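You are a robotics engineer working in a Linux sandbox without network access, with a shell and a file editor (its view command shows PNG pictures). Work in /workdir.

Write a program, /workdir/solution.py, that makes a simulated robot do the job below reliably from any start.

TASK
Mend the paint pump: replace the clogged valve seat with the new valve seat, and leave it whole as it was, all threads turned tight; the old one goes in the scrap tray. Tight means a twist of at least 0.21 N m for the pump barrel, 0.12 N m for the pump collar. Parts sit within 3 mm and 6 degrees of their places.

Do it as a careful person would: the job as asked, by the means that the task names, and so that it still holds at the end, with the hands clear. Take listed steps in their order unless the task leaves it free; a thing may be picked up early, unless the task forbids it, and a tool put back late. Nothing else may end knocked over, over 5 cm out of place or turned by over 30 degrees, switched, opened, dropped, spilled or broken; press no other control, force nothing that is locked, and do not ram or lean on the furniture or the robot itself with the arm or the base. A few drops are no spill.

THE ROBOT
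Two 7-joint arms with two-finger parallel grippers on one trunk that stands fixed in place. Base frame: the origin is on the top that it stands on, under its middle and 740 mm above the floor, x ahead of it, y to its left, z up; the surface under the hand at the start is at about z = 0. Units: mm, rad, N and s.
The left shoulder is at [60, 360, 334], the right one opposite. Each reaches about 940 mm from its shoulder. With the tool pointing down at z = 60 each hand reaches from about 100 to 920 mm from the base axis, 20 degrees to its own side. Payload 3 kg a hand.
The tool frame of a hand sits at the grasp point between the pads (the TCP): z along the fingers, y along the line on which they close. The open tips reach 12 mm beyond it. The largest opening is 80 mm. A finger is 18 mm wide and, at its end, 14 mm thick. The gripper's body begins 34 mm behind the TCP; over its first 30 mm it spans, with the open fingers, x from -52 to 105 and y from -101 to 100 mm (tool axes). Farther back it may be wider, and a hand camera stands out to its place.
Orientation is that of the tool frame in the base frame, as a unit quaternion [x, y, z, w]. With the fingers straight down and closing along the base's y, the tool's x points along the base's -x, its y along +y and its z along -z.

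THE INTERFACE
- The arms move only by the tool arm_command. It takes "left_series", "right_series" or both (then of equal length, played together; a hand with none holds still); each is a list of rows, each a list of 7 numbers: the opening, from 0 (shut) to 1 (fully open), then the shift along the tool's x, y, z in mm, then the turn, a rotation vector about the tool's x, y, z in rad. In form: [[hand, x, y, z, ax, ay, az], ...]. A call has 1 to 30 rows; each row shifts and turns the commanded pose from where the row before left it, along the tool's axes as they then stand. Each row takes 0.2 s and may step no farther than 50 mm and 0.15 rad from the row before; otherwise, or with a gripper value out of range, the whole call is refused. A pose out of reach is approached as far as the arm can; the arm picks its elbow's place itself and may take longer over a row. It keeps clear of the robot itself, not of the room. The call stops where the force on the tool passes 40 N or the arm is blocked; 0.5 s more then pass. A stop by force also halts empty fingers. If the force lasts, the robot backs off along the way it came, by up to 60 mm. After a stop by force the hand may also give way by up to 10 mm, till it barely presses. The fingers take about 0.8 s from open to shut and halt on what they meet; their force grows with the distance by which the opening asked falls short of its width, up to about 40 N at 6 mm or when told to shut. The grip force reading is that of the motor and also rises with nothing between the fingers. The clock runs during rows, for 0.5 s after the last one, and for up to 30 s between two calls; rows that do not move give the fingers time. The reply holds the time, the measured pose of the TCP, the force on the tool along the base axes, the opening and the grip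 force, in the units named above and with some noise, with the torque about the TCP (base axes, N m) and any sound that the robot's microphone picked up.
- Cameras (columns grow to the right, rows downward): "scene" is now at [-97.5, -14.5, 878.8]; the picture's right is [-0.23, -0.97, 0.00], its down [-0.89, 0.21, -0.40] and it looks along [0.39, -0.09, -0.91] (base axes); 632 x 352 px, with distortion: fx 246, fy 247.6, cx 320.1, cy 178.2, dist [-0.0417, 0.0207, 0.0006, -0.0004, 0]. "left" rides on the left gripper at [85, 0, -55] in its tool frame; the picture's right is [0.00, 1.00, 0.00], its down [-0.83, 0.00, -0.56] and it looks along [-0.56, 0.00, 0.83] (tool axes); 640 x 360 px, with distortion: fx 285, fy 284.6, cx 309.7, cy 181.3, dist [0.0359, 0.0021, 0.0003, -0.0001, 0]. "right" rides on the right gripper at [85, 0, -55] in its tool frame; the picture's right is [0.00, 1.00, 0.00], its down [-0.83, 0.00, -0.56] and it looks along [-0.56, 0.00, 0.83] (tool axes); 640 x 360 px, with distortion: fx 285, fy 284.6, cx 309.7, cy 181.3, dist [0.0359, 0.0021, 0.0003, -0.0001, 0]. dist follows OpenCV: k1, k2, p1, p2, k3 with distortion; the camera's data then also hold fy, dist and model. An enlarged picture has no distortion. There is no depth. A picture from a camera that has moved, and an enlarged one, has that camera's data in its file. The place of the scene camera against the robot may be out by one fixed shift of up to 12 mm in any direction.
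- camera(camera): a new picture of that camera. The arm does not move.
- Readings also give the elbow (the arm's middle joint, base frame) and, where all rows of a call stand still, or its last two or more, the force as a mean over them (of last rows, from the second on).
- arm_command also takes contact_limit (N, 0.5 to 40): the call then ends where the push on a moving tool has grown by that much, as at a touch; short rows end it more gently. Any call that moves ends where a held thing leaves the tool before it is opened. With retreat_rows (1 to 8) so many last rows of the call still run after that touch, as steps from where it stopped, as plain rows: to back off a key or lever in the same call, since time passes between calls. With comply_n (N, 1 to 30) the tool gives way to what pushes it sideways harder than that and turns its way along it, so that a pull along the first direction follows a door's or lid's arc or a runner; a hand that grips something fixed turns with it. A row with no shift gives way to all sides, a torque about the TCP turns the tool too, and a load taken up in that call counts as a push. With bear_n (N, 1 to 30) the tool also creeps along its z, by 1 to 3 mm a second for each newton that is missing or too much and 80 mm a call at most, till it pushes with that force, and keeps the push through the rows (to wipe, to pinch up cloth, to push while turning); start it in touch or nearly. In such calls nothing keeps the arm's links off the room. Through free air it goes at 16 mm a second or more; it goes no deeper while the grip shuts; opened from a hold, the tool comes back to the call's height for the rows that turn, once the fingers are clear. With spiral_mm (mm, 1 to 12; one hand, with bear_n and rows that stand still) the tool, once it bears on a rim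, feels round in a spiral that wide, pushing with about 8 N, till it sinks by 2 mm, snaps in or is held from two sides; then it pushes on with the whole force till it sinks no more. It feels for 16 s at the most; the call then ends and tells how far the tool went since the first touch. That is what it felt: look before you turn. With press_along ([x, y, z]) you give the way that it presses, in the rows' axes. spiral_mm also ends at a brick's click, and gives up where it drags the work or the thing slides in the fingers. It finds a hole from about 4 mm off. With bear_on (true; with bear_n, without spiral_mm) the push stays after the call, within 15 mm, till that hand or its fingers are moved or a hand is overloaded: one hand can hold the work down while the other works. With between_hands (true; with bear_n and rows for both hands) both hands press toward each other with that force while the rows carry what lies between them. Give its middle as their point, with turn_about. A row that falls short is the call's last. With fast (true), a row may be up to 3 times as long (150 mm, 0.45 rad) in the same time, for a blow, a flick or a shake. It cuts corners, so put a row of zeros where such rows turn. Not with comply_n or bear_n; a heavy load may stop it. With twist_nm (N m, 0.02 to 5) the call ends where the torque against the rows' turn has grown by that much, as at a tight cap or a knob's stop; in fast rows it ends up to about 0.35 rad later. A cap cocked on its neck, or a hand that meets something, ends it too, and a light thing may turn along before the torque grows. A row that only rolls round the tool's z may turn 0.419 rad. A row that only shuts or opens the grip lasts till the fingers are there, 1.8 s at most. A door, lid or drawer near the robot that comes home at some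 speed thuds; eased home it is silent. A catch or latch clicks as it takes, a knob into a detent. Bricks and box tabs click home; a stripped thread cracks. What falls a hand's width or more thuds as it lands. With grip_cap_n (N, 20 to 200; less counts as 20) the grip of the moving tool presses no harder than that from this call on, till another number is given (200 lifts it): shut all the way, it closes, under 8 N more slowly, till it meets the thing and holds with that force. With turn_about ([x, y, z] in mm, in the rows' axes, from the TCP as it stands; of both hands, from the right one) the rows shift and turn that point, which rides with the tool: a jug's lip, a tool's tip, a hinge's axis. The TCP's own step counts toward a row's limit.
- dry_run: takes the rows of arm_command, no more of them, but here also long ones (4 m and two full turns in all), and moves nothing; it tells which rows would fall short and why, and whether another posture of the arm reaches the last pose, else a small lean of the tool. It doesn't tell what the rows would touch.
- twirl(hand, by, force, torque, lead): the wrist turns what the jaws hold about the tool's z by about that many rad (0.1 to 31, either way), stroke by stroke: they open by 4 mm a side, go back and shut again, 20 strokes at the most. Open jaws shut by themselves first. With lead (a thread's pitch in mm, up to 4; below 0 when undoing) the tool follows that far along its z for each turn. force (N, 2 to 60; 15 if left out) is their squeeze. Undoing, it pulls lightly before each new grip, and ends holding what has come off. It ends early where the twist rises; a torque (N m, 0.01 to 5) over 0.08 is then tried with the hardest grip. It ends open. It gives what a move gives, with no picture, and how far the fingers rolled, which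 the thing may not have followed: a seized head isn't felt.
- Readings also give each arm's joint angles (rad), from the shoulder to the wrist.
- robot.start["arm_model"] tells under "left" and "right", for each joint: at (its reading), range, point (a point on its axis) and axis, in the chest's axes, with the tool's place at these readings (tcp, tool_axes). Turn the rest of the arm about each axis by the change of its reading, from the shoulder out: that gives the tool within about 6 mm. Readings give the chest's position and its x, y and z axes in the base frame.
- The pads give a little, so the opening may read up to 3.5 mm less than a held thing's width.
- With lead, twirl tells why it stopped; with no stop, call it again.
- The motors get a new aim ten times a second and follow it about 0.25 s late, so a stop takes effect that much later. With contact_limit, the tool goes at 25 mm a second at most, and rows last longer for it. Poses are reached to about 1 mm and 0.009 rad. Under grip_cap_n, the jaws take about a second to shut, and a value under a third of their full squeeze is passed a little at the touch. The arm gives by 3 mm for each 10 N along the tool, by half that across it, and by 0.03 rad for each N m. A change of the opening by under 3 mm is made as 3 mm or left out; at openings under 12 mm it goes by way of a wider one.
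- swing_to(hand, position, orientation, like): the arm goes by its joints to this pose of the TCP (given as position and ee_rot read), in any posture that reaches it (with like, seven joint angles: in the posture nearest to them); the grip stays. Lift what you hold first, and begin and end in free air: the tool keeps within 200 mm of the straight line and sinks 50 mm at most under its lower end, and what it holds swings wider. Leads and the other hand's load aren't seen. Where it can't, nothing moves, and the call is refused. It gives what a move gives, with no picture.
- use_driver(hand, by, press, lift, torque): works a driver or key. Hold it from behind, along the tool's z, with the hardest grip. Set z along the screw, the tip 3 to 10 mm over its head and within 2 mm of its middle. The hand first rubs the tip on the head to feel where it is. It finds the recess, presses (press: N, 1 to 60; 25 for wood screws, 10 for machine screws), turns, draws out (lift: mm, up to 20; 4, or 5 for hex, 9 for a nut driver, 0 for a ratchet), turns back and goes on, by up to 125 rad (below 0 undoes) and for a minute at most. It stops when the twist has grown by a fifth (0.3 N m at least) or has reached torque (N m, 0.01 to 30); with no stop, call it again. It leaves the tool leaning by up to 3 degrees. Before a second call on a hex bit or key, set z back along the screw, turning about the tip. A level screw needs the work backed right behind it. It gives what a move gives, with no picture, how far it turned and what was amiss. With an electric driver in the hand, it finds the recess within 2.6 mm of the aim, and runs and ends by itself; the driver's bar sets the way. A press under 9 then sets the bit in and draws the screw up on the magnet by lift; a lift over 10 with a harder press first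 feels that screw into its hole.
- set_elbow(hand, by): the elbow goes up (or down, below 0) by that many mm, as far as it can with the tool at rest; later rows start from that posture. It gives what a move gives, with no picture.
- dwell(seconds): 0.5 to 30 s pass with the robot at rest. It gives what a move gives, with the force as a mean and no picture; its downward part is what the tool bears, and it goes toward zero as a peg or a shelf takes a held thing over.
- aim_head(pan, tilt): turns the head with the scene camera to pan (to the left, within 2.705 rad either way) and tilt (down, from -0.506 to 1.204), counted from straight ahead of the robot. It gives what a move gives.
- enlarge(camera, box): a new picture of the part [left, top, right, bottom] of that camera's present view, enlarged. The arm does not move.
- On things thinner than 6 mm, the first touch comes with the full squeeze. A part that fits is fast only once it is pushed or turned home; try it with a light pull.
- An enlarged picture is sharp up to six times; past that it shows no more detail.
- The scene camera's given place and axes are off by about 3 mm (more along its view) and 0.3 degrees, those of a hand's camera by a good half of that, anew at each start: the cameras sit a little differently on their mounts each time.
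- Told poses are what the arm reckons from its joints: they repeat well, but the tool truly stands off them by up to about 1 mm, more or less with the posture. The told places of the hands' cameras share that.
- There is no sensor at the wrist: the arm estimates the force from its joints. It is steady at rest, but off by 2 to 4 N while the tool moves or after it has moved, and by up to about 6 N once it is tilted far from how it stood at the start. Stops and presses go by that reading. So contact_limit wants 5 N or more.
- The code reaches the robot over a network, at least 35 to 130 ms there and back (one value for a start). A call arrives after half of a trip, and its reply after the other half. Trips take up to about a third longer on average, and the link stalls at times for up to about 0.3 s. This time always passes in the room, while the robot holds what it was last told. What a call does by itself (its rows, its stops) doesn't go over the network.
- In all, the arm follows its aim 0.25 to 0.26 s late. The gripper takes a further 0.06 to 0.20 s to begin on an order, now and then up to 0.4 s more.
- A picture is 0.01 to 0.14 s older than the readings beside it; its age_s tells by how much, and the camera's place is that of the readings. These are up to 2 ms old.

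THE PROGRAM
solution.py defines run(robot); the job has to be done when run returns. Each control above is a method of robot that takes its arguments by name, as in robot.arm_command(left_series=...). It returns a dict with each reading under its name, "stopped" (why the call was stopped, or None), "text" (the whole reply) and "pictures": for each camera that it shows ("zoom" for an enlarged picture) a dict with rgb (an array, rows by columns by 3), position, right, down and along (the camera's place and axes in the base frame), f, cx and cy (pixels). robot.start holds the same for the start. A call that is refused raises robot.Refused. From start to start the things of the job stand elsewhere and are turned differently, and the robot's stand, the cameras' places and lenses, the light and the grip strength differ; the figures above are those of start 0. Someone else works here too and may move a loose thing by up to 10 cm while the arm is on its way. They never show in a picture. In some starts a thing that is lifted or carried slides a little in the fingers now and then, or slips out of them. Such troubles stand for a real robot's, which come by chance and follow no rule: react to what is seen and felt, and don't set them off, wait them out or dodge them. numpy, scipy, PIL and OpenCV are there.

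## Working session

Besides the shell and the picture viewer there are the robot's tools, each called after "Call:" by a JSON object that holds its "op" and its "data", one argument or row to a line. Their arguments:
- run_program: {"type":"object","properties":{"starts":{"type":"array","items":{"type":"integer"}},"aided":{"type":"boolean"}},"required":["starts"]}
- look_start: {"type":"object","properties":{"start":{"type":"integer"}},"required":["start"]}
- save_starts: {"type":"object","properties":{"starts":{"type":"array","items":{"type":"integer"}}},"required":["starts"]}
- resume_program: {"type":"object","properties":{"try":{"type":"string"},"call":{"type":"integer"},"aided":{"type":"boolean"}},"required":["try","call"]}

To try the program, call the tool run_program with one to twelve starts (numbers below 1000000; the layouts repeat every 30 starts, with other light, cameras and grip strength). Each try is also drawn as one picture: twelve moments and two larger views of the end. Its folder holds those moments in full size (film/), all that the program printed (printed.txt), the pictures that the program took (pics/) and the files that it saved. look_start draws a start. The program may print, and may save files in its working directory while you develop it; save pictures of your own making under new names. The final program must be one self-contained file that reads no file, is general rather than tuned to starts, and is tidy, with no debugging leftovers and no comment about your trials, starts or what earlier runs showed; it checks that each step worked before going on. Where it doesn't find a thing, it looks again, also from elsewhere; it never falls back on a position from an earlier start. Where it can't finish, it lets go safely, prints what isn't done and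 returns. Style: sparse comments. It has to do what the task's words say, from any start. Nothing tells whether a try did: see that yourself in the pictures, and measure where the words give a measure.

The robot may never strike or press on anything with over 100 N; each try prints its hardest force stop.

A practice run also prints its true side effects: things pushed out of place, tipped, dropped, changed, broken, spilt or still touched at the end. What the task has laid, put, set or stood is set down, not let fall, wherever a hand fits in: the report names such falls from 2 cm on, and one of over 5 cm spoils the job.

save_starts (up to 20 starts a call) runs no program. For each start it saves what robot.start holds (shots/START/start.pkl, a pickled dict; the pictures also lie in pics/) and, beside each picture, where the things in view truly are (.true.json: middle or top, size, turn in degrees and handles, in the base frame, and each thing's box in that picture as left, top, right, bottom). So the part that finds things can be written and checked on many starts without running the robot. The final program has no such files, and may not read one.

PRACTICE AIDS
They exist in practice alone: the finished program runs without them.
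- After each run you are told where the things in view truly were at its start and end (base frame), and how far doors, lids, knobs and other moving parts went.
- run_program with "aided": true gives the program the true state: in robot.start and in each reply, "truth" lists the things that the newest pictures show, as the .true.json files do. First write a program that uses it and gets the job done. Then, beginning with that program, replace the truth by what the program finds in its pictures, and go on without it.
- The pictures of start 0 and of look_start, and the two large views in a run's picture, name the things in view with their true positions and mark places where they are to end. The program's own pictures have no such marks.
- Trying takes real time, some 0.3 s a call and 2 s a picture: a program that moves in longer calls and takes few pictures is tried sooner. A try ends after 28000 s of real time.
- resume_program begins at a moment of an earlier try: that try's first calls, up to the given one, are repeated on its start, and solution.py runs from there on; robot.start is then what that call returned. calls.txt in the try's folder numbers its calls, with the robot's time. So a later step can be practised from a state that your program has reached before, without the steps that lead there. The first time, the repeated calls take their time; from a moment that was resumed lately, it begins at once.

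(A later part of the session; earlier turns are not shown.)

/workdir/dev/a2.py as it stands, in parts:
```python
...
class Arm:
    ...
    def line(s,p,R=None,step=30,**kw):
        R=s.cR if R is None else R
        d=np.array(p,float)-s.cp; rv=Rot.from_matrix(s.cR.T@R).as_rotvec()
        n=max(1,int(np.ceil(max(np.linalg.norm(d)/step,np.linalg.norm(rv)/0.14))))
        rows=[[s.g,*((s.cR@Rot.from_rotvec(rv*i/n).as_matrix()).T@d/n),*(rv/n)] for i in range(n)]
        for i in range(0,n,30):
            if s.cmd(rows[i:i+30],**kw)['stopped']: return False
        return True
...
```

Call:
{"op": "run_program", "data": {
  "starts": [30,35,37,38,60,65,67,68,9,11,15,19],
  "aided": true
}}

```text
start 30: the program ran to its end; ended at 424 s after 329 calls; force stops 0; side effects: none; picture: runs/018_start30/film.png
truly, at the start (base frame, mm): valve seat middle [371.0, -109.0, 10.0], turned 58.0 degrees; pump barrel middle [350.0, 100.0, 178.0], turned -90.0 degrees; pump collar middle [350.0, 100.0, 222.0], turned -90.0 degrees; pump head middle [350.0, 79.0, 270.0], turned -90.0 degrees; pump scrap top [188.0, -114.0, 4.0], turned -144.0 degrees; leaflet middle [615.0, 11.0, 133.0], turned -88.0 degrees; paint tub middle [350.0, 100.0, 72.0], turned -90.0 degrees
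truly, at the end (base frame, mm): spring middle [350.0, 101.0, 189.0], turned -6.0 degrees; pump plunger middle [280.0, 12.0, 10.0], turned -120.0 degrees; pump barrel middle [350.0, 100.0, 178.0], turned -85.0 degrees; pump collar middle [390.0, -46.0, 8.0], turned -47.0 degrees; pump head middle [201.0, 170.0, 14.0], turned -75.0 degrees; clogged valve seat middle [211.0, -75.0, 14.0], turned -93.0 degrees; pump scrap top [193.0, -111.0, 4.0], turned -147.0 degrees
FAIL dropped plunger

start 35: the program ran to its end; ended at 554 s after 443 calls; force stops 5, the hardest at 44 N; side effects: none; picture: runs/018_start35/film.png
truly, at the start (base frame, mm): valve seat middle [466.0, -20.0, 10.0], turned 120.0 degrees; pump barrel middle [350.0, 100.0, 178.0], turned -90.0 degrees; pump collar middle [350.0, 100.0, 222.0], turned -90.0 degrees; pump head middle [350.0, 79.0, 270.0], turned -90.0 degrees; pump scrap top [176.0, -73.0, 4.0], turned -69.0 degrees; leaflet middle [630.0, -155.0, 133.0], turned -97.0 degrees; paint tub middle [350.0, 100.0, 72.0], turned -90.0 degrees
truly, at the end (base frame, mm): valve seat middle [349.0, 100.0, 146.0], turned -64.0 degrees; pump plunger middle [349.0, 101.0, 236.0], turned -75.0 degrees; pump barrel middle [349.0, 100.0, 178.0], turned -82.0 degrees; pump collar middle [349.0, 100.0, 231.0], turned -156.0 degrees; pump head middle [226.0, -96.0, 27.0], turned 4.0 degrees; clogged valve seat middle [202.0, -24.0, 16.0], turned 42.0 degrees; pump scrap top [183.0, -72.0, 4.0], turned -70.0 degrees; paint tub middle [349.0, 100.0, 72.0], turned 2.0 degrees; leaflet middle [630.0, -155.0, 133.0], turned -97.0 degrees; scrap tray middle [183.0, -72.0, 14.0], turned -70.0 degrees
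DONE

start 37: the program ran to its end; ended at 24 s after 13 calls; force stops 0; side effects: pump head is still touched; picture: runs/018_start37/film.png
truly, at the start (base frame, mm): valve seat middle [446.0, -45.0, 10.0], turned -130.0 degrees; pump barrel middle [350.0, 150.0, 178.0], turned -90.0 degrees; pump collar middle [350.0, 150.0, 222.0], turned -90.0 degrees; pump head middle [350.0, 129.0, 270.0], turned -90.0 degrees; pump scrap top [358.0, -174.0, 4.0], turned -116.0 degrees; leaflet middle [639.0, -36.0, 133.0], turned -89.0 degrees
truly, at the end (base frame, mm): valve seat middle [446.0, -45.0, 10.0], turned -130.0 degrees; pump plunger middle [350.0, 151.0, 236.0], turned -91.0 degrees; pump barrel middle [350.0, 150.0, 178.0], turned -90.0 degrees; pump collar middle [350.0, 150.0, 222.0], turned -90.0 degrees; pump head middle [279.0, -500.0, 449.0], turned -180.0 degrees; pump scrap top [358.0, -174.0, 4.0], turned -116.0 degrees
FAIL it found no way there; nothing moved

start 38: the program ran to its end; ended at 550 s after 438 calls; force stops 0; side effects: none; picture: runs/018_start38/film.png
truly, at the start (base frame, mm): valve seat middle [272.0, -28.0, 10.0], turned 150.0 degrees; pump barrel middle [350.0, 100.0, 178.0], turned -90.0 degrees; pump collar middle [350.0, 100.0, 222.0], turned -90.0 degrees; pump head middle [350.0, 79.0, 270.0], turned -90.0 degrees; pump scrap top [330.0, -179.0, 4.0], turned 143.0 degrees; leaflet middle [612.0, -47.0, 133.0], turned -81.0 degrees; scrap tray middle [330.0, -179.0, 14.0], turned 143.0 degrees
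truly, at the end (base frame, mm): pump plunger middle [351.0, 101.0, 236.0], turned -106.0 degrees; pump barrel middle [351.0, 101.0, 178.0], turned -100.0 degrees; pump collar middle [351.0, 101.0, 222.0], turned -63.0 degrees; pump head middle [351.0, 80.0, 269.0], turned -91.0 degrees; clogged valve seat middle [331.0, -179.0, 14.0], turned -90.0 degrees; pump scrap top [330.0, -179.0, 4.0], turned 143.0 degrees; paint tub middle [351.0, 101.0, 72.0], turned -34.0 degrees; scrap tray middle [330.0, -179.0, 14.0], turned 143.0 degrees; leaflet middle [612.0, -47.0, 133.0], turned -81.0 degrees
DONE

start 60: the program ran to its end; ended at 568 s after 461 calls; force stops 0; side effects: none; picture: runs/018_start60/film.png
truly, at the start (base frame, mm): valve seat middle [371.0, -109.0, 10.0], turned 58.0 degrees; pump barrel middle [350.0, 100.0, 178.0], turned -90.0 degrees; pump collar middle [350.0, 100.0, 222.0], turned -90.0 degrees; pump head middle [350.0, 79.0, 270.0], turned -90.0 degrees; pump scrap top [188.0, -114.0, 4.0], turned -144.0 degrees; leaflet middle [615.0, 11.0, 133.0], turned -88.0 degrees; paint tub middle [350.0, 100.0, 72.0], turned -90.0 degrees; easel back leg middle [953.0, 301.0, 553.0], turned to -0.0 degrees (shut 0.0, open 30.0)
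truly, at the end (base frame, mm): pump plunger middle [350.0, 100.0, 236.0], turned -117.0 degrees; pump barrel middle [349.0, 100.0, 178.0], turned -109.0 degrees; pump collar middle [349.0, 100.0, 222.0], turned -71.0 degrees; pump head middle [350.0, 79.0, 269.0], turned -90.0 degrees; clogged valve seat middle [210.0, -75.0, 14.0], turned -93.0 degrees; pump scrap top [192.0, -111.0, 4.0], turned -146.0 degrees; paint tub middle [349.0, 100.0, 72.0], turned -40.0 degrees; scrap tray middle [192.0, -111.0, 14.0], turned -146.0 degrees; leaflet middle [615.0, 11.0, 133.0], turned -88.0 degrees
truly, parts that move: easel back leg turns from 0 (shut) to 30 (open) degrees: -0 at the start, -0 to -0 on the way, -0 at the end
DONE

start 65: the program ran to its end; ended at 343 s after 259 calls; force stops 0; side effects: pump barrel is still touched; picture: runs/018_start65/film.png
truly, at the start (base frame, mm): valve seat middle [466.0, -20.0, 10.0], turned 120.0 degrees; pump barrel middle [350.0, 100.0, 178.0], turned -90.0 degrees; pump collar middle [350.0, 100.0, 222.0], turned -90.0 degrees; pump head middle [350.0, 79.0, 270.0], turned -90.0 degrees; pump scrap top [176.0, -73.0, 4.0], turned -69.0 degrees; leaflet middle [630.0, -155.0, 133.0], turned -97.0 degrees; paint tub middle [350.0, 100.0, 72.0], turned -90.0 degrees
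truly, at the end (base frame, mm): poppet cage middle [350.0, 100.0, 165.0], turned -92.0 degrees; spring middle [350.0, 100.0, 189.0], turned -90.0 degrees; pump plunger middle [350.0, -51.0, 32.0], turned -101.0 degrees; pump barrel middle [299.0, -499.0, 399.0], turned 14.0 degrees; pump collar middle [527.0, 150.0, 8.0], turned 26.0 degrees; pump head middle [200.0, 170.0, 14.0], turned -75.0 degrees; clogged valve seat middle [201.0, -66.0, 14.0], turned -90.0 degrees; pump scrap top [184.0, -72.0, 4.0], turned -70.0 degrees
FAIL dropped barrel

start 67: the program ran to its end; ended at 23 s after 13 calls; force stops 0; side effects: pump head is still touched; picture: runs/018_start67/film.png
truly, at the start (base frame, mm): valve seat middle [446.0, -45.0, 10.0], turned -130.0 degrees; pump plunger middle [350.0, 150.0, 236.0], turned -90.0 degrees; pump barrel middle [350.0, 150.0, 178.0], turned -90.0 degrees; pump collar middle [350.0, 150.0, 222.0], turned -90.0 degrees; pump head middle [350.0, 129.0, 270.0], turned -90.0 degrees; pump scrap top [358.0, -174.0, 4.0], turned -116.0 degrees; paint tub middle [350.0, 150.0, 72.0], turned -90.0 degrees; leaflet middle [639.0, -36.0, 133.0], turned -89.0 degrees
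truly, at the end (base frame, mm): valve seat middle [446.0, -45.0, 10.0], turned -130.0 degrees; pump plunger middle [350.0, 149.0, 236.0], turned -90.0 degrees; pump barrel middle [350.0, 150.0, 178.0], turned -90.0 degrees; pump collar middle [350.0, 150.0, 222.0], turned -90.0 degrees; pump head middle [278.0, -500.0, 448.0], turned 180.0 degrees; pump scrap top [358.0, -174.0, 4.0], turned -116.0 degrees
FAIL it found no way there; nothing moved

start 68: the program ran to its end; ended at 94 s after 54 calls; force stops 0; side effects: pump collar is still touched; picture: runs/018_start68/film.png
truly, at the start (base frame, mm): valve seat middle [272.0, -28.0, 10.0], turned 150.0 degrees; pump barrel middle [350.0, 100.0, 178.0], turned -90.0 degrees; pump collar middle [350.0, 100.0, 222.0], turned -90.0 degrees; pump head middle [350.0, 79.0, 270.0], turned -90.0 degrees; pump scrap top [330.0, -179.0, 4.0], turned 143.0 degrees; leaflet middle [612.0, -47.0, 133.0], turned -81.0 degrees; easel back leg middle [953.0, 301.0, 553.0], turned to -0.0 degrees (shut 0.0, open 30.0); paint tub middle [350.0, 100.0, 72.0], turned -90.0 degrees
truly, at the end (base frame, mm): valve seat middle [272.0, -28.0, 10.0], turned 150.0 degrees; pump plunger middle [350.0, 101.0, 236.0], turned -88.0 degrees; pump barrel middle [350.0, 100.0, 178.0], turned -90.0 degrees; pump collar middle [300.0, -500.0, 443.0], turned -138.0 degrees; pump head middle [200.0, 171.0, 14.0], turned -75.0 degrees; pump scrap top [330.0, -179.0, 4.0], turned 143.0 degrees
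truly, parts that move: easel back leg turns from 0 (shut) to 30 (open) degrees: -0 at the start, -0 to -0 on the way, -0 at the end
FAIL it found no way there; nothing moved

start 9: the program ran to its end; ended at 545 s after 425 calls; force stops 5, the hardest at 45 N; side effects: none; picture: runs/018_start9/film.png
truly, at the start (base frame, mm): valve seat middle [243.0, -29.0, 10.0], turned -175.0 degrees; pump barrel middle [350.0, 100.0, 178.0], turned -90.0 degrees; pump collar middle [350.0, 100.0, 222.0], turned -90.0 degrees; pump head middle [350.0, 79.0, 270.0], turned -90.0 degrees; pump scrap top [289.0, -176.0, 4.0], turned -111.0 degrees; leaflet middle [582.0, -235.0, 133.0], turned -84.0 degrees; easel back leg middle [953.0, 301.0, 553.0], turned to -0.0 degrees (shut 0.0, open 30.0); paint tub middle [350.0, 100.0, 72.0], turned -90.0 degrees
truly, at the end (base frame, mm): pump plunger middle [349.0, 101.0, 236.0], turned -54.0 degrees; pump barrel middle [349.0, 101.0, 178.0], turned -84.0 degrees; pump collar middle [349.0, 101.0, 231.0], turned -162.0 degrees; pump head middle [446.0, -137.0, 12.0], turned -46.0 degrees; clogged valve seat middle [302.0, -145.0, 14.0], turned -93.0 degrees; pump scrap top [288.0, -180.0, 4.0], turned -114.0 degrees; paint tub middle [349.0, 101.0, 72.0], turned 1.0 degrees; scrap tray middle [288.0, -180.0, 14.0], turned -114.0 degrees; leaflet middle [582.0, -235.0, 133.0], turned -84.0 degrees
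truly, parts that move: easel back leg turns from 0 (shut) to 30 (open) degrees: -0 at the start, -0 to -0 on the way, -0 at the end
DONE

start 11: the program ran to its end; ended at 545 s after 433 calls; force stops 1, the hardest at 40 N; side effects: none; picture: runs/018_start11/film.png
truly, at the start (base frame, mm): valve seat middle [302.0, -81.0, 10.0], turned 17.0 degrees; pump barrel middle [300.0, 100.0, 178.0], turned -90.0 degrees; pump collar middle [300.0, 100.0, 222.0], turned -90.0 degrees; pump head middle [300.0, 79.0, 270.0], turned -90.0 degrees; pump scrap top [104.0, -114.0, 4.0], turned -179.0 degrees; leaflet middle [572.0, -69.0, 133.0], turned -85.0 degrees
truly, at the end (base frame, mm): pump plunger middle [299.0, 99.0, 236.0], turned -130.0 degrees; pump barrel middle [298.0, 99.0, 178.0], turned -124.0 degrees; pump collar middle [298.0, 99.0, 222.0], turned -88.0 degrees; pump head middle [453.0, -225.0, 12.0], turned -90.0 degrees; clogged valve seat middle [146.0, -122.0, 14.0], turned -90.0 degrees; pump scrap top [111.0, -114.0, 4.0], turned -179.0 degrees; paint tub middle [298.0, 99.0, 72.0], turned -23.0 degrees; leaflet middle [572.0, -69.0, 133.0], turned -85.0 degrees; scrap tray middle [111.0, -114.0, 14.0], turned -179.0 degrees
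DONE

start 15: the program ran to its end; ended at 566 s after 448 calls; force stops 0; side effects: none; picture: runs/018_start15/film.png
truly, at the start (base frame, mm): valve seat middle [245.0, -48.0, 10.0], turned -139.0 degrees; pump barrel middle [350.0, 100.0, 178.0], turned -90.0 degrees; pump collar middle [350.0, 100.0, 222.0], turned -90.0 degrees; pump head middle [350.0, 79.0, 270.0], turned -90.0 degrees; pump scrap top [358.0, -179.0, 4.0], turned -83.0 degrees; leaflet middle [616.0, -71.0, 133.0], turned -98.0 degrees; scrap tray middle [358.0, -179.0, 14.0], turned -83.0 degrees
truly, at the end (base frame, mm): pump plunger middle [348.0, 101.0, 236.0], turned -22.0 degrees; pump barrel middle [348.0, 100.0, 178.0], turned -80.0 degrees; pump collar middle [348.0, 100.0, 231.0], turned -159.0 degrees; pump head middle [418.0, -209.0, 27.0], turned -148.0 degrees; clogged valve seat middle [358.0, -179.0, 14.0], turned -89.0 degrees; pump scrap top [358.0, -179.0, 4.0], turned -83.0 degrees; paint tub middle [348.0, 100.0, 72.0], turned -12.0 degrees; scrap tray middle [358.0, -179.0, 14.0], turned -83.0 degrees; leaflet middle [616.0, -71.0, 133.0], turned -98.0 degrees
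DONE

start 19: the program ran to its end; ended at 28 s after 17 calls; force stops 0; side effects: pump head is still touched; picture: runs/018_start19/film.png
truly, at the start (base frame, mm): valve seat middle [202.0, -108.0, 10.0], turned 68.0 degrees; pump barrel middle [350.0, 150.0, 178.0], turned -90.0 degrees; pump collar middle [350.0, 150.0, 222.0], turned -90.0 degrees; pump head middle [350.0, 129.0, 270.0], turned -90.0 degrees; pump scrap top [336.0, -103.0, 4.0], turned -111.0 degrees; leaflet middle [590.0, -70.0, 133.0], turned -85.0 degrees; paint tub middle [350.0, 150.0, 72.0], turned -90.0 degrees; scrap tray middle [336.0, -103.0, 14.0], turned -111.0 degrees
truly, at the end (base frame, mm): valve seat middle [202.0, -108.0, 10.0], turned 68.0 degrees; pump plunger middle [350.0, 149.0, 236.0], turned -86.0 degrees; pump barrel middle [350.0, 150.0, 178.0], turned -90.0 degrees; pump collar middle [350.0, 150.0, 222.0], turned -90.0 degrees; pump head middle [279.0, -500.0, 447.0], turned 180.0 degrees; pump scrap top [336.0, -103.0, 4.0], turned -111.0 degrees
FAIL it found no way there; nothing moved
```

```bash
cd /workdir; for d in runs/018*; do echo "== $d  held: $(grep -c '  held' $d/log.txt)"; grep -A12 "DROPPED\|FAIL" $d/log.txt | cut -c1-150; grep MOVED $d/log.txt | cut -c1-170; done
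```

```text
== runs/018_start11  held: 16
== runs/018_start15  held: 16
== runs/018_start19  held: 0
FAIL it found no way there; nothing moved
    valve seat [202.0, -108.0, 10.0] 0
    pump plunger [350.0, 149.0, 236.0] 0
    pump barrel [350.0, 150.0, 178.0] 0
    pump collar [350.0, 150.0, 222.0] 0
    pump head [279.0, -500.0, 448.0] 0
== runs/018_start30  held: 13
[DROPPED plunger] t=413.6 p=[227.   38.2 216.6] yaw=59.6 z=[0.9 0.5] w=0.0 f=[-2.6 -0.7 -2.3] tz=-0.15 q3=0.04 ['heard: thud', 'stopped (right hand): 
since lift 2.8000000000000114
FAIL dropped plunger
    pump plunger [280.0, 12.0, 10.0] 98
    pump barrel [350.0, 100.0, 178.0] 0
    pump collar [390.0, -46.0, 8.0] 0
    pump head [201.0, 170.0, 14.0] 0
    clogged valve seat [211.0, -75.0, 14.0] 0
== runs/018_start35  held: 16
MOVED collar [523.87 146.59   0.  ] {'name': 'pump collar', 'centre': [526.0, 148.0, 8.0], 'size': [44.0, 44.0, 16.0], 'yaw': 31.0, 'tilt': 0, 'foot_top_z': [0.0, 16.0]}
== runs/018_start37  held: 0
FAIL it found no way there; nothing moved
    valve seat [446.0, -45.0, 10.0] 0
    pump plunger [350.0, 151.0, 236.0] 0
    pump barrel [350.0, 150.0, 178.0] 0
    pump collar [350.0, 150.0, 222.0] 0
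    pump head [279.0, -500.0, 449.0] 0
== runs/018_start38  held: 16
== runs/018_start60  held: 16
== runs/018_start65  held: 12
[DROPPED barrel] t=332.1 p=[477.4 227.3 103.1] yaw=89.6 z=[0. 0.] w=32.2 f=[ 1.  -0.3 -1.4] tz=-0.16 q3=0.04 
since lift 1.3000000000000114
FAIL dropped barrel
    poppet cage [350.0, 100.0, 165.0] 0
    spring [350.0, 100.0, 189.0] 0
    pump plunger [350.0, -51.0, 32.0] 0
    pump barrel [299.0, -499.0, 399.0] 2
    pump collar [527.0, 150.0, 8.0] 0
    pump head [200.0, 170.0, 14.0] 0
    clogged valve seat [201.0, -66.0, 14.0] 0
== runs/018_start67  held: 0
FAIL it found no way there; nothing moved
    valve seat [446.0, -45.0, 10.0] 0
    pump plunger [350.0, 149.0, 236.0] 0
    pump barrel [350.0, 150.0, 178.0] 0
    pump collar [350.0, 150.0, 222.0] 0
    pump head [278.0, -500.0, 448.0] 0
== runs/018_start68  held: 1
FAIL it found no way there; nothing moved
    valve seat [272.0, -28.0, 10.0] 0
    pump plunger [350.0, 101.0, 236.0] 0
    pump barrel [350.0, 100.0, 178.0] 0
    pump collar [299.0, -500.0, 443.0] 0
    pump head [200.0, 171.0, 14.0] 0
== runs/018_start9  held: 16
MOVED new [243. -29.   0.] {'name': 'valve seat', 'centre': [299.0, -58.0, 10.0], 'size': [25.0, 25.0, 20.0], 'yaw': -178.0, 'tilt': 0, 'foot_top_z': [0.0, 20.0]}
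```

```bash
cd /workdir; for n in 11 35; do echo == $n; grep -A40 "grip collar" runs/018_start$n/log.txt | tail -34 | cut -c1-190; done; echo; for d in runs/018*; do echo $d; grep "in hand" $d/log.txt | cut -c12-80 | tr '\n' ';'; echo; done
```

```text
== 11
[grip collar] t=432.5 p=[224.5 -30.   13.3] yaw=89.8 z=[-0.2 -0.1] w=42.9 f=[ 0.6 -1.6  0.7] tz=0.03 q3=0.01 
   in hand ([300.0, 99.0, 279.0], 0, -53.0) [300.1 100.3 284.3]
[over rod] t=443.0 p=[299.7 100.  244.5] yaw=90.3 z=[ 0. -0.] w=42.9 f=[ 0.3 -0.3 -0.3] tz=0.06 q3=0.04 
[inserted collar dz=4.6] t=444.9 p=[298.7  99.5 236.6] yaw=90.3 z=[-0.1 -0.1] w=42.6 f=[-3.2 -0.4  1.3] tz=0.03 q3=0.04 ['stopped in row 7 (right hand): the force on the tool changed by as m
   held 12.399999999999977
[back] t=446.8 p=[299.3 100.6 238. ] yaw=-126.1 z=[ 0.3 -0.1] w=42.6 f=[-3.3  1.   1.1] tz=-0.08 q3=0.15 
[screw] t=450.4 p=[298.8 100.8 235.8] yaw=-18.3 z=[-0.1  0.2] w=42.6 f=[-6.8 -3.2  5.5] tz=0.06 q3=0.14 
   now collar ([299.0, 100.0, 231.0], 0, -157.0)
[screw] t=463.2 p=[298.5  99.9 236.5] yaw=-18.8 z=[0.2 0.2] w=43.3 f=[-2.9  1.6  0.9] tz=0.01 q3=0.27 
   now collar ([299.0, 100.0, 228.0], 0, -48.0)
[screw] t=474.6 p=[298.4 100.1 237.1] yaw=-18.8 z=[0.3 0.6] w=42.2 f=[-3.7  0.4  2.5] tz=0.12 q3=0.35 
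   now collar ([299.0, 100.0, 226.0], 0, 58.0)
[screw] t=487.8 p=[298.5 100.5 236.2] yaw=-18.6 z=[-0.1  0.2] w=42.9 f=[-6.1 -0.4  3.5] tz=-0.01 q3=0.41 
   now collar ([300.0, 100.0, 224.0], 0, 166.0)
[screw] t=500.2 p=[300.3  99.7 237.3] yaw=-7.1 z=[ 0.2 -0. ] w=42.2 f=[-0.5 -0.8  0.6] tz=-0.04 q3=0.45 ['stops so far: 1, the hardest at 40 N', 'stopped in row 11 (right hand): the force on
   now collar ([299.0, 100.0, 222.0], 0, -57.0)
[screw] t=508.4 p=[300.5  99.4 237.7] yaw=-158.1 z=[ 0.1 -0.1] w=41.8 f=[-1.1 -1.6  4.5] tz=0.76 q3=0.55 ['stops so far: 1, the hardest at 40 N']
   now collar ([300.0, 99.0, 222.0], 0, -79.0)
[screw] t=514.4 p=[299.1  99.6 238.2] yaw=-136.1 z=[ 0.1 -0.2] w=41.8 f=[-0.6 -3.9  2.6] tz=0.67 q3=0.56 ['stops so far: 1, the hardest at 40 N']
   now collar ([298.0, 99.0, 222.0], 0, -88.0)
   now collar ([298.0, 99.0, 222.0], 0, -88.0)
[grip head] t=528.9 p=[ 377.4 -189.7   16. ] yaw=60.0 z=[-0.1  0.1] w=29.3 f=[-0.5 -0.6  1. ] tz=0.0 q3=0.00 ['stops so far: 1, the hardest at 40 N']
   in hand ([300.0, 80.0, 285.0], 0, -90.0) [299.8 100.7 286.3]
[inserted head dz=11.7] t=542.0 p=[300.4 101.1 283.7] yaw=90.0 z=[0.4 0.1] w=29.3 f=[-0.5 -0.6  0.7] tz=0.02 q3=0.06 ['stops so far: 1, the hardest at 40 N', 'stopped in row 11 (right hand):
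   held 13.100000000000023
   now head ([453.0, -225.0, 13.0], 85, -90.0)
== 35
[grip collar] t=423.1 p=[525.8 148.6  14.8] yaw=164.8 z=[-0.2  0.3] w=42.1 f=[ 1.3 -1.2  0. ] tz=-0.09 q3=0.04 ['the right forearm leant on something, up to 32 N', 'hardest press of base, tr
   in hand ([350.0, 100.0, 278.0], 0, -44.0) [349.8 100.1 284.8]
[over rod] t=433.9 p=[350.4 100.7 273.6] yaw=90.2 z=[ 0.1 -0.1] w=42.1 f=[0.1 0.7 1.7] tz=-0.09 q3=0.04 ['hardest press of base, trunk or arm so far: 35 N', 'stopped in row 7 (right hand): t
[inserted collar dz=41.7] t=435.3 p=[350.5  99.9 273.7] yaw=90.2 z=[ 0.1 -0.1] w=42.1 f=[ 0.6 -0.3  1.8] tz=-0.09 q3=0.04 ['hardest press of base, trunk or arm so far: 35 N', 'stopped in row
   held 12.199999999999989
[back] t=437.2 p=[350.2  99.8 273.8] yaw=-132.0 z=[-0.1  0.2] w=42.1 f=[ 1.3 -1.1  1.4] tz=-0.19 q3=0.15 ['hardest press of base, trunk or arm so far: 35 N']
[screw] t=440.7 p=[349.5  99.7 270.2] yaw=-22.5 z=[ 0.1 -0. ] w=42.1 f=[ 1.6 -0.5  0. ] tz=-0.02 q3=0.11 ['hardest press of base, trunk or arm so far: 35 N']
   now collar ([350.0, 99.0, 264.0], 0, -157.0)
[screw] t=450.4 p=[349.8 101.  269.7] yaw=-23.8 z=[0.  0.1] w=10.8 f=[ 1.4 -1.9  7.6] tz=-0.11 q3=0.22 ['hardest press of base, trunk or arm so far: 35 N']
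   now collar ([349.0, 100.0, 231.0], 0, -158.0)
[screw] t=462.0 p=[350.3 100.2 269.5] yaw=-23.7 z=[-0.1  0.2] w=10.8 f=[ 1.2 -1.8  6.3] tz=-0.1 q3=0.30 ['hardest press of base, trunk or arm so far: 35 N']
   now collar ([349.0, 100.0, 231.0], 0, -158.0)
[screw] t=472.3 p=[349.9 100.3 267.7] yaw=-23.5 z=[0.2 0.3] w=10.8 f=[-0.6 -0.8  6.5] tz=-0.15 q3=0.35 ['hardest press of base, trunk or arm so far: 35 N']
   now collar ([349.0, 100.0, 231.0], 0, -158.0)
[screw] t=483.4 p=[350.3 100.5 267.2] yaw=-23.7 z=[-0.1  0.2] w=10.6 f=[-0.8 -1.1  7.7] tz=-0.18 q3=0.38 ['hardest press of base, trunk or arm so far: 35 N']
   now collar ([349.0, 100.0, 231.0], 0, -158.0)
[screw] t=493.7 p=[350.  100.4 265.8] yaw=-23.7 z=[0.1 0.3] w=10.8 f=[1.1 0.  8.8] tz=-0.15 q3=0.41 ['hardest press of base, trunk or arm so far: 35 N']
   now collar ([349.0, 100.0, 231.0], 0, -158.0)
[screw] t=504.3 p=[349.9 100.1 264.4] yaw=-23.8 z=[0.2 0.2] w=10.6 f=[ 0.  -2.8  9.1] tz=-0.15 q3=0.42 ['hardest press of base, trunk or arm so far: 35 N']
   now collar ([349.0, 100.0, 231.0], 0, -158.0)
[screw] t=514.5 p=[350.  100.2 263. ] yaw=-23.8 z=[-0.   0.5] w=11.0 f=[-1.7  0.6  7.9] tz=-0.28 q3=0.43 ['hardest press of base, trunk or arm so far: 35 N']
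   now collar ([349.0, 100.0, 231.0], 0, -158.0)
   now collar ([349.0, 100.0, 231.0], 0, -158.0)
[swing stopped] t=532.2 p=[326.  129.6 252.3] yaw=92.8 z=[-0.5 -0. ] w=49.7 f=[ 1.6 -1.3  4.3] tz=-0.11 q3=0.24 ['hardest press of base, trunk or arm so far: 35 N', 'stops so far: 1, the har
[grip head] t=539.4 p=[198.4 188.7  23.7] yaw=103.3 z=[0.2 0. ] w=28.3 f=[ 1.   1.1 -0.8] tz=-0.08 q3=0.23 ['hardest press of base, trunk or arm so far: 35 N', 'stops so far: 5, the hardest 
   in hand ([350.0, 83.0, 278.0], 91, -90.0) [350.  100.3 287.9]
[inserted head dz=15.9] t=550.1 p=[350.4 100.3 287.9] yaw=89.8 z=[0.2 0.1] w=28.3 f=[ 1.  -0.1  2.8] tz=-0.11 q3=-0.06 ['hardest press of base, trunk or arm so far: 35 N', 'stops so far: 5, 
   held 10.700000000000045
   now head ([226.0, -97.0, 27.0], 82, 4.0)

runs/018_start11
([300.0, 101.0, 157.0], 0, 18.0) [300.2 100.5 170.8];([301.0, 100.0, 170.0], 1, -90.0) [300.3  99.8 178.3];([300.0, 100.0, 190.0], 0, -90.0) [300.1 100.  191.4];([300.0, 101.0, 202.0], 0, -90.0) [299.9 100.2 208.4];([300.0, 100.0, 253.0], 0, -162.0) [299.9 100.3 279.8];([300.0, 99.0, 258.0], 0, -90.0) [299.8 100.  277. ];([300.0, 99.0, 279.0], 0, -53.0) [300.1 100.3 284.3];([300.0, 80.0, 285.0], 0, -90.0) [299.8 100.7 286.3];
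runs/018_start15
([350.0, 100.0, 157.0], 1, -139.0) [350.1  99.7 171.3];([350.0, 100.0, 170.0], 0, -67.0) [350.   99.7 177.6];([350.0, 99.0, 190.0], 0, -90.0) [350.3 100.  190.8];([350.0, 99.0, 202.0], 0, -90.0) [350.1 100.  208.8];([350.0, 100.0, 253.0], 0, -157.0) [349.6  99.7 279.7];([350.0, 100.0, 258.0], 0, -90.0) [349.9  99.8 277.4];([350.0, 99.0, 278.0], 0, -48.0) [349.7  99.8 284.2];([350.0, 79.0, 285.0], 0, -90.0) [350.3 100.  286.5];
runs/018_start19

runs/018_start30
([351.0, 100.0, 157.0], 1, 58.0) [349.8 100.2 171. ];([351.0, 100.0, 169.0], 0, -90.0) [350.4  98.9 177.7];([351.0, 99.0, 190.0], 0, -89.0) [349.7 100.2 190.8];([351.0, 99.0, 189.0], 1, -90.0) [350.  100.3 208.6];([351.0, 100.0, 253.0], 0, -156.0) [350.8 100.1 280. ];
runs/018_start35
([350.0, 100.0, 156.0], 3, -149.0) [350.  100.  170.7];([349.0, 99.0, 169.0], 0, -90.0) [349.4 100.  177.8];([350.0, 99.0, 190.0], 0, -91.0) [350.3  99.9 191.4];([350.0, 101.0, 202.0], 0, -90.0) [349.9 100.1 207.9];([350.0, 100.0, 253.0], 0, -157.0) [349.8  99.4 279.5];([350.0, 101.0, 258.0], 1, -93.0) [350.1 100.1 277.4];([350.0, 100.0, 278.0], 0, -44.0) [349.8 100.1 284.8];([350.0, 83.0, 278.0], 91, -90.0) [350.  100.3 287.9];
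runs/018_start37

runs/018_start38
([350.0, 100.0, 157.0], 0, 165.0) [349.4  99.9 170.8];([350.0, 101.0, 169.0], 0, -90.0) [349.9 100.2 177.7];([350.0, 100.0, 190.0], 0, -90.0) [350.3  99.9 191.3];([350.0, 100.0, 202.0], 0, -89.0) [350.2  99.7 208.1];([350.0, 101.0, 252.0], 0, -155.0) [349.9 100.2 279.6];([350.0, 100.0, 259.0], 0, -90.0) [350.  100.1 277. ];([350.0, 101.0, 279.0], 0, -45.0) [349.7 100.1 284.7];([350.0, 80.0, 284.0], 0, -91.0) [350.2 100.  286.1];
runs/018_start60
([350.0, 99.0, 156.0], 0, 58.0) [350.2  99.7 170.6];([350.0, 100.0, 170.0], 0, -90.0) [350.   99.8 178.2];([350.0, 101.0, 189.0], 0, -90.0) [349.9 100.3 191.2];([351.0, 100.0, 202.0], 0, -90.0) [350.7  99.7 208.8];([350.0, 101.0, 253.0], 0, -157.0) [350.  100.  279.2];([350.0, 100.0, 259.0], 0, -90.0) [349.9 100.1 277.4];([350.0, 101.0, 278.0], 0, -43.0) [350.2 100.3 284.4];([350.0, 79.0, 285.0], 0, -90.0) [350.1  99.9 286.8];
runs/018_start65
([350.0, 99.0, 157.0], 4, -150.0) [350.4  99.8 170.7];([350.0, 100.0, 169.0], 0, -90.0) [350.3 100.1 177.9];([350.0, 100.0, 190.0], 1, -90.0) [350.1 100.  191.2];([350.0, 99.0, 201.0], 0, -90.0) [349.8  99.8 208. ];
runs/018_start67

runs/018_start68

runs/018_start9
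([350.0, 100.0, 157.0], 0, -178.0) [350.   99.3 171. ];([350.0, 100.0, 170.0], 0, -91.0) [350.  100.3 177.6];([350.0, 100.0, 190.0], 0, -91.0) [349.8 100.1 191. ];([350.0, 101.0, 202.0], 0, -90.0) [350.  100.3 208.8];([350.0, 101.0, 252.0], 0, -158.0) [350.2  99.8 279.3];([350.0, 101.0, 258.0], 0, -91.0) [349.7  99.9 277.5];([350.0, 99.0, 278.0], 0, -48.0) [350.1  99.7 284.6];([350.0, 80.0, 278.0], 91, -91.0) [350.  100.3 287.3];
```

```bash
cd /workdir
cat > /tmp/side.py <<'E'
import json,sys,numpy as np,cv2
def rect(f,ax,z0,z1,half,s=12):
    c=json.load(open(f[:-3]+'json')); im=cv2.imread(f); o=np.array(c['position'])
    d=np.r_[ax-o[:2],0]; d/=np.linalg.norm(d); e=np.array([-d[1],d[0],0])
    r,z=np.meshgrid(np.arange(-half,half,1/s),np.arange(z1,z0,-1/s))
    P=np.r_[ax,0]+r[...,None]*e+z[...,None]*[0,0,1]-o
    u=c['cx']+c['f']*(P@c['right'])/(P@c['along']); v=c['cy']+c['f']*(P@c['down'])/(P@c['along'])
    out=cv2.remap(im,u.astype('f4'),v.astype('f4'),cv2.INTER_CUBIC); out=(255*(out/255.)**.7).astype('u1')
    for zz in range(int(np.ceil(z0/10)*10),z1,10):
        y=int((z1-zz)*s); cv2.line(out,(0,y),(25,y),(0,255,0)); cv2.putText(out,str(zz),(28,y+4),0,.45,(0,255,0))
    for rr in range(-int(half/5)*5,half,5):
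        x=int((rr+half)*s); cv2.line(out,(x,0),(x,15),(0,255,0)); cv2.putText(out,str(rr),(x-8,30),0,.4,(0,255,0))
    print(f,o,c['f']); return out
ax=np.array([350,100.])
a=rect('runs/011_start0/pics/187_zoom.png',ax,115,195,28); b=rect('runs/011_start0/pics/149_zoom.png',ax,115,195,28); c=rect('runs/004_start0/pics/011_zoom.png',ax,115,275,56,6)
cv2.imwrite('/tmp/m1.png',np.hstack([a,b,c]))
import pickle
S=pickle.load(open('runs/018_start38/shots.pkl','rb'))
ims=[]
for s in S:
    if any(k in s['tag'] for k in ('new','old','poppet','cage','spring')):
        im=s['pic']['rgb'][:,140:500,::-1].copy(); cv2.putText(im,s['tag'],(5,15),0,.5,(255,0,255)); ims.append(cv2.resize(im,(320,320)))
while len(ims)%5: ims.append(ims[0]*0)
cv2.imwrite('/tmp/m2.png',np.vstack([np.hstack(ims[i:i+5]) for i in range(0,len(ims),5)]))
E
python /tmp/side.py
```

```text
runs/011_start0/pics/187_zoom.png [ 351.1 -108.6  126.4] 602.7
runs/011_start0/pics/149_zoom.png [ 350.5 -108.7  146.5] 602.7
runs/004_start0/pics/011_zoom.png [ 350.2 -159.1  206.9] 427.6
```

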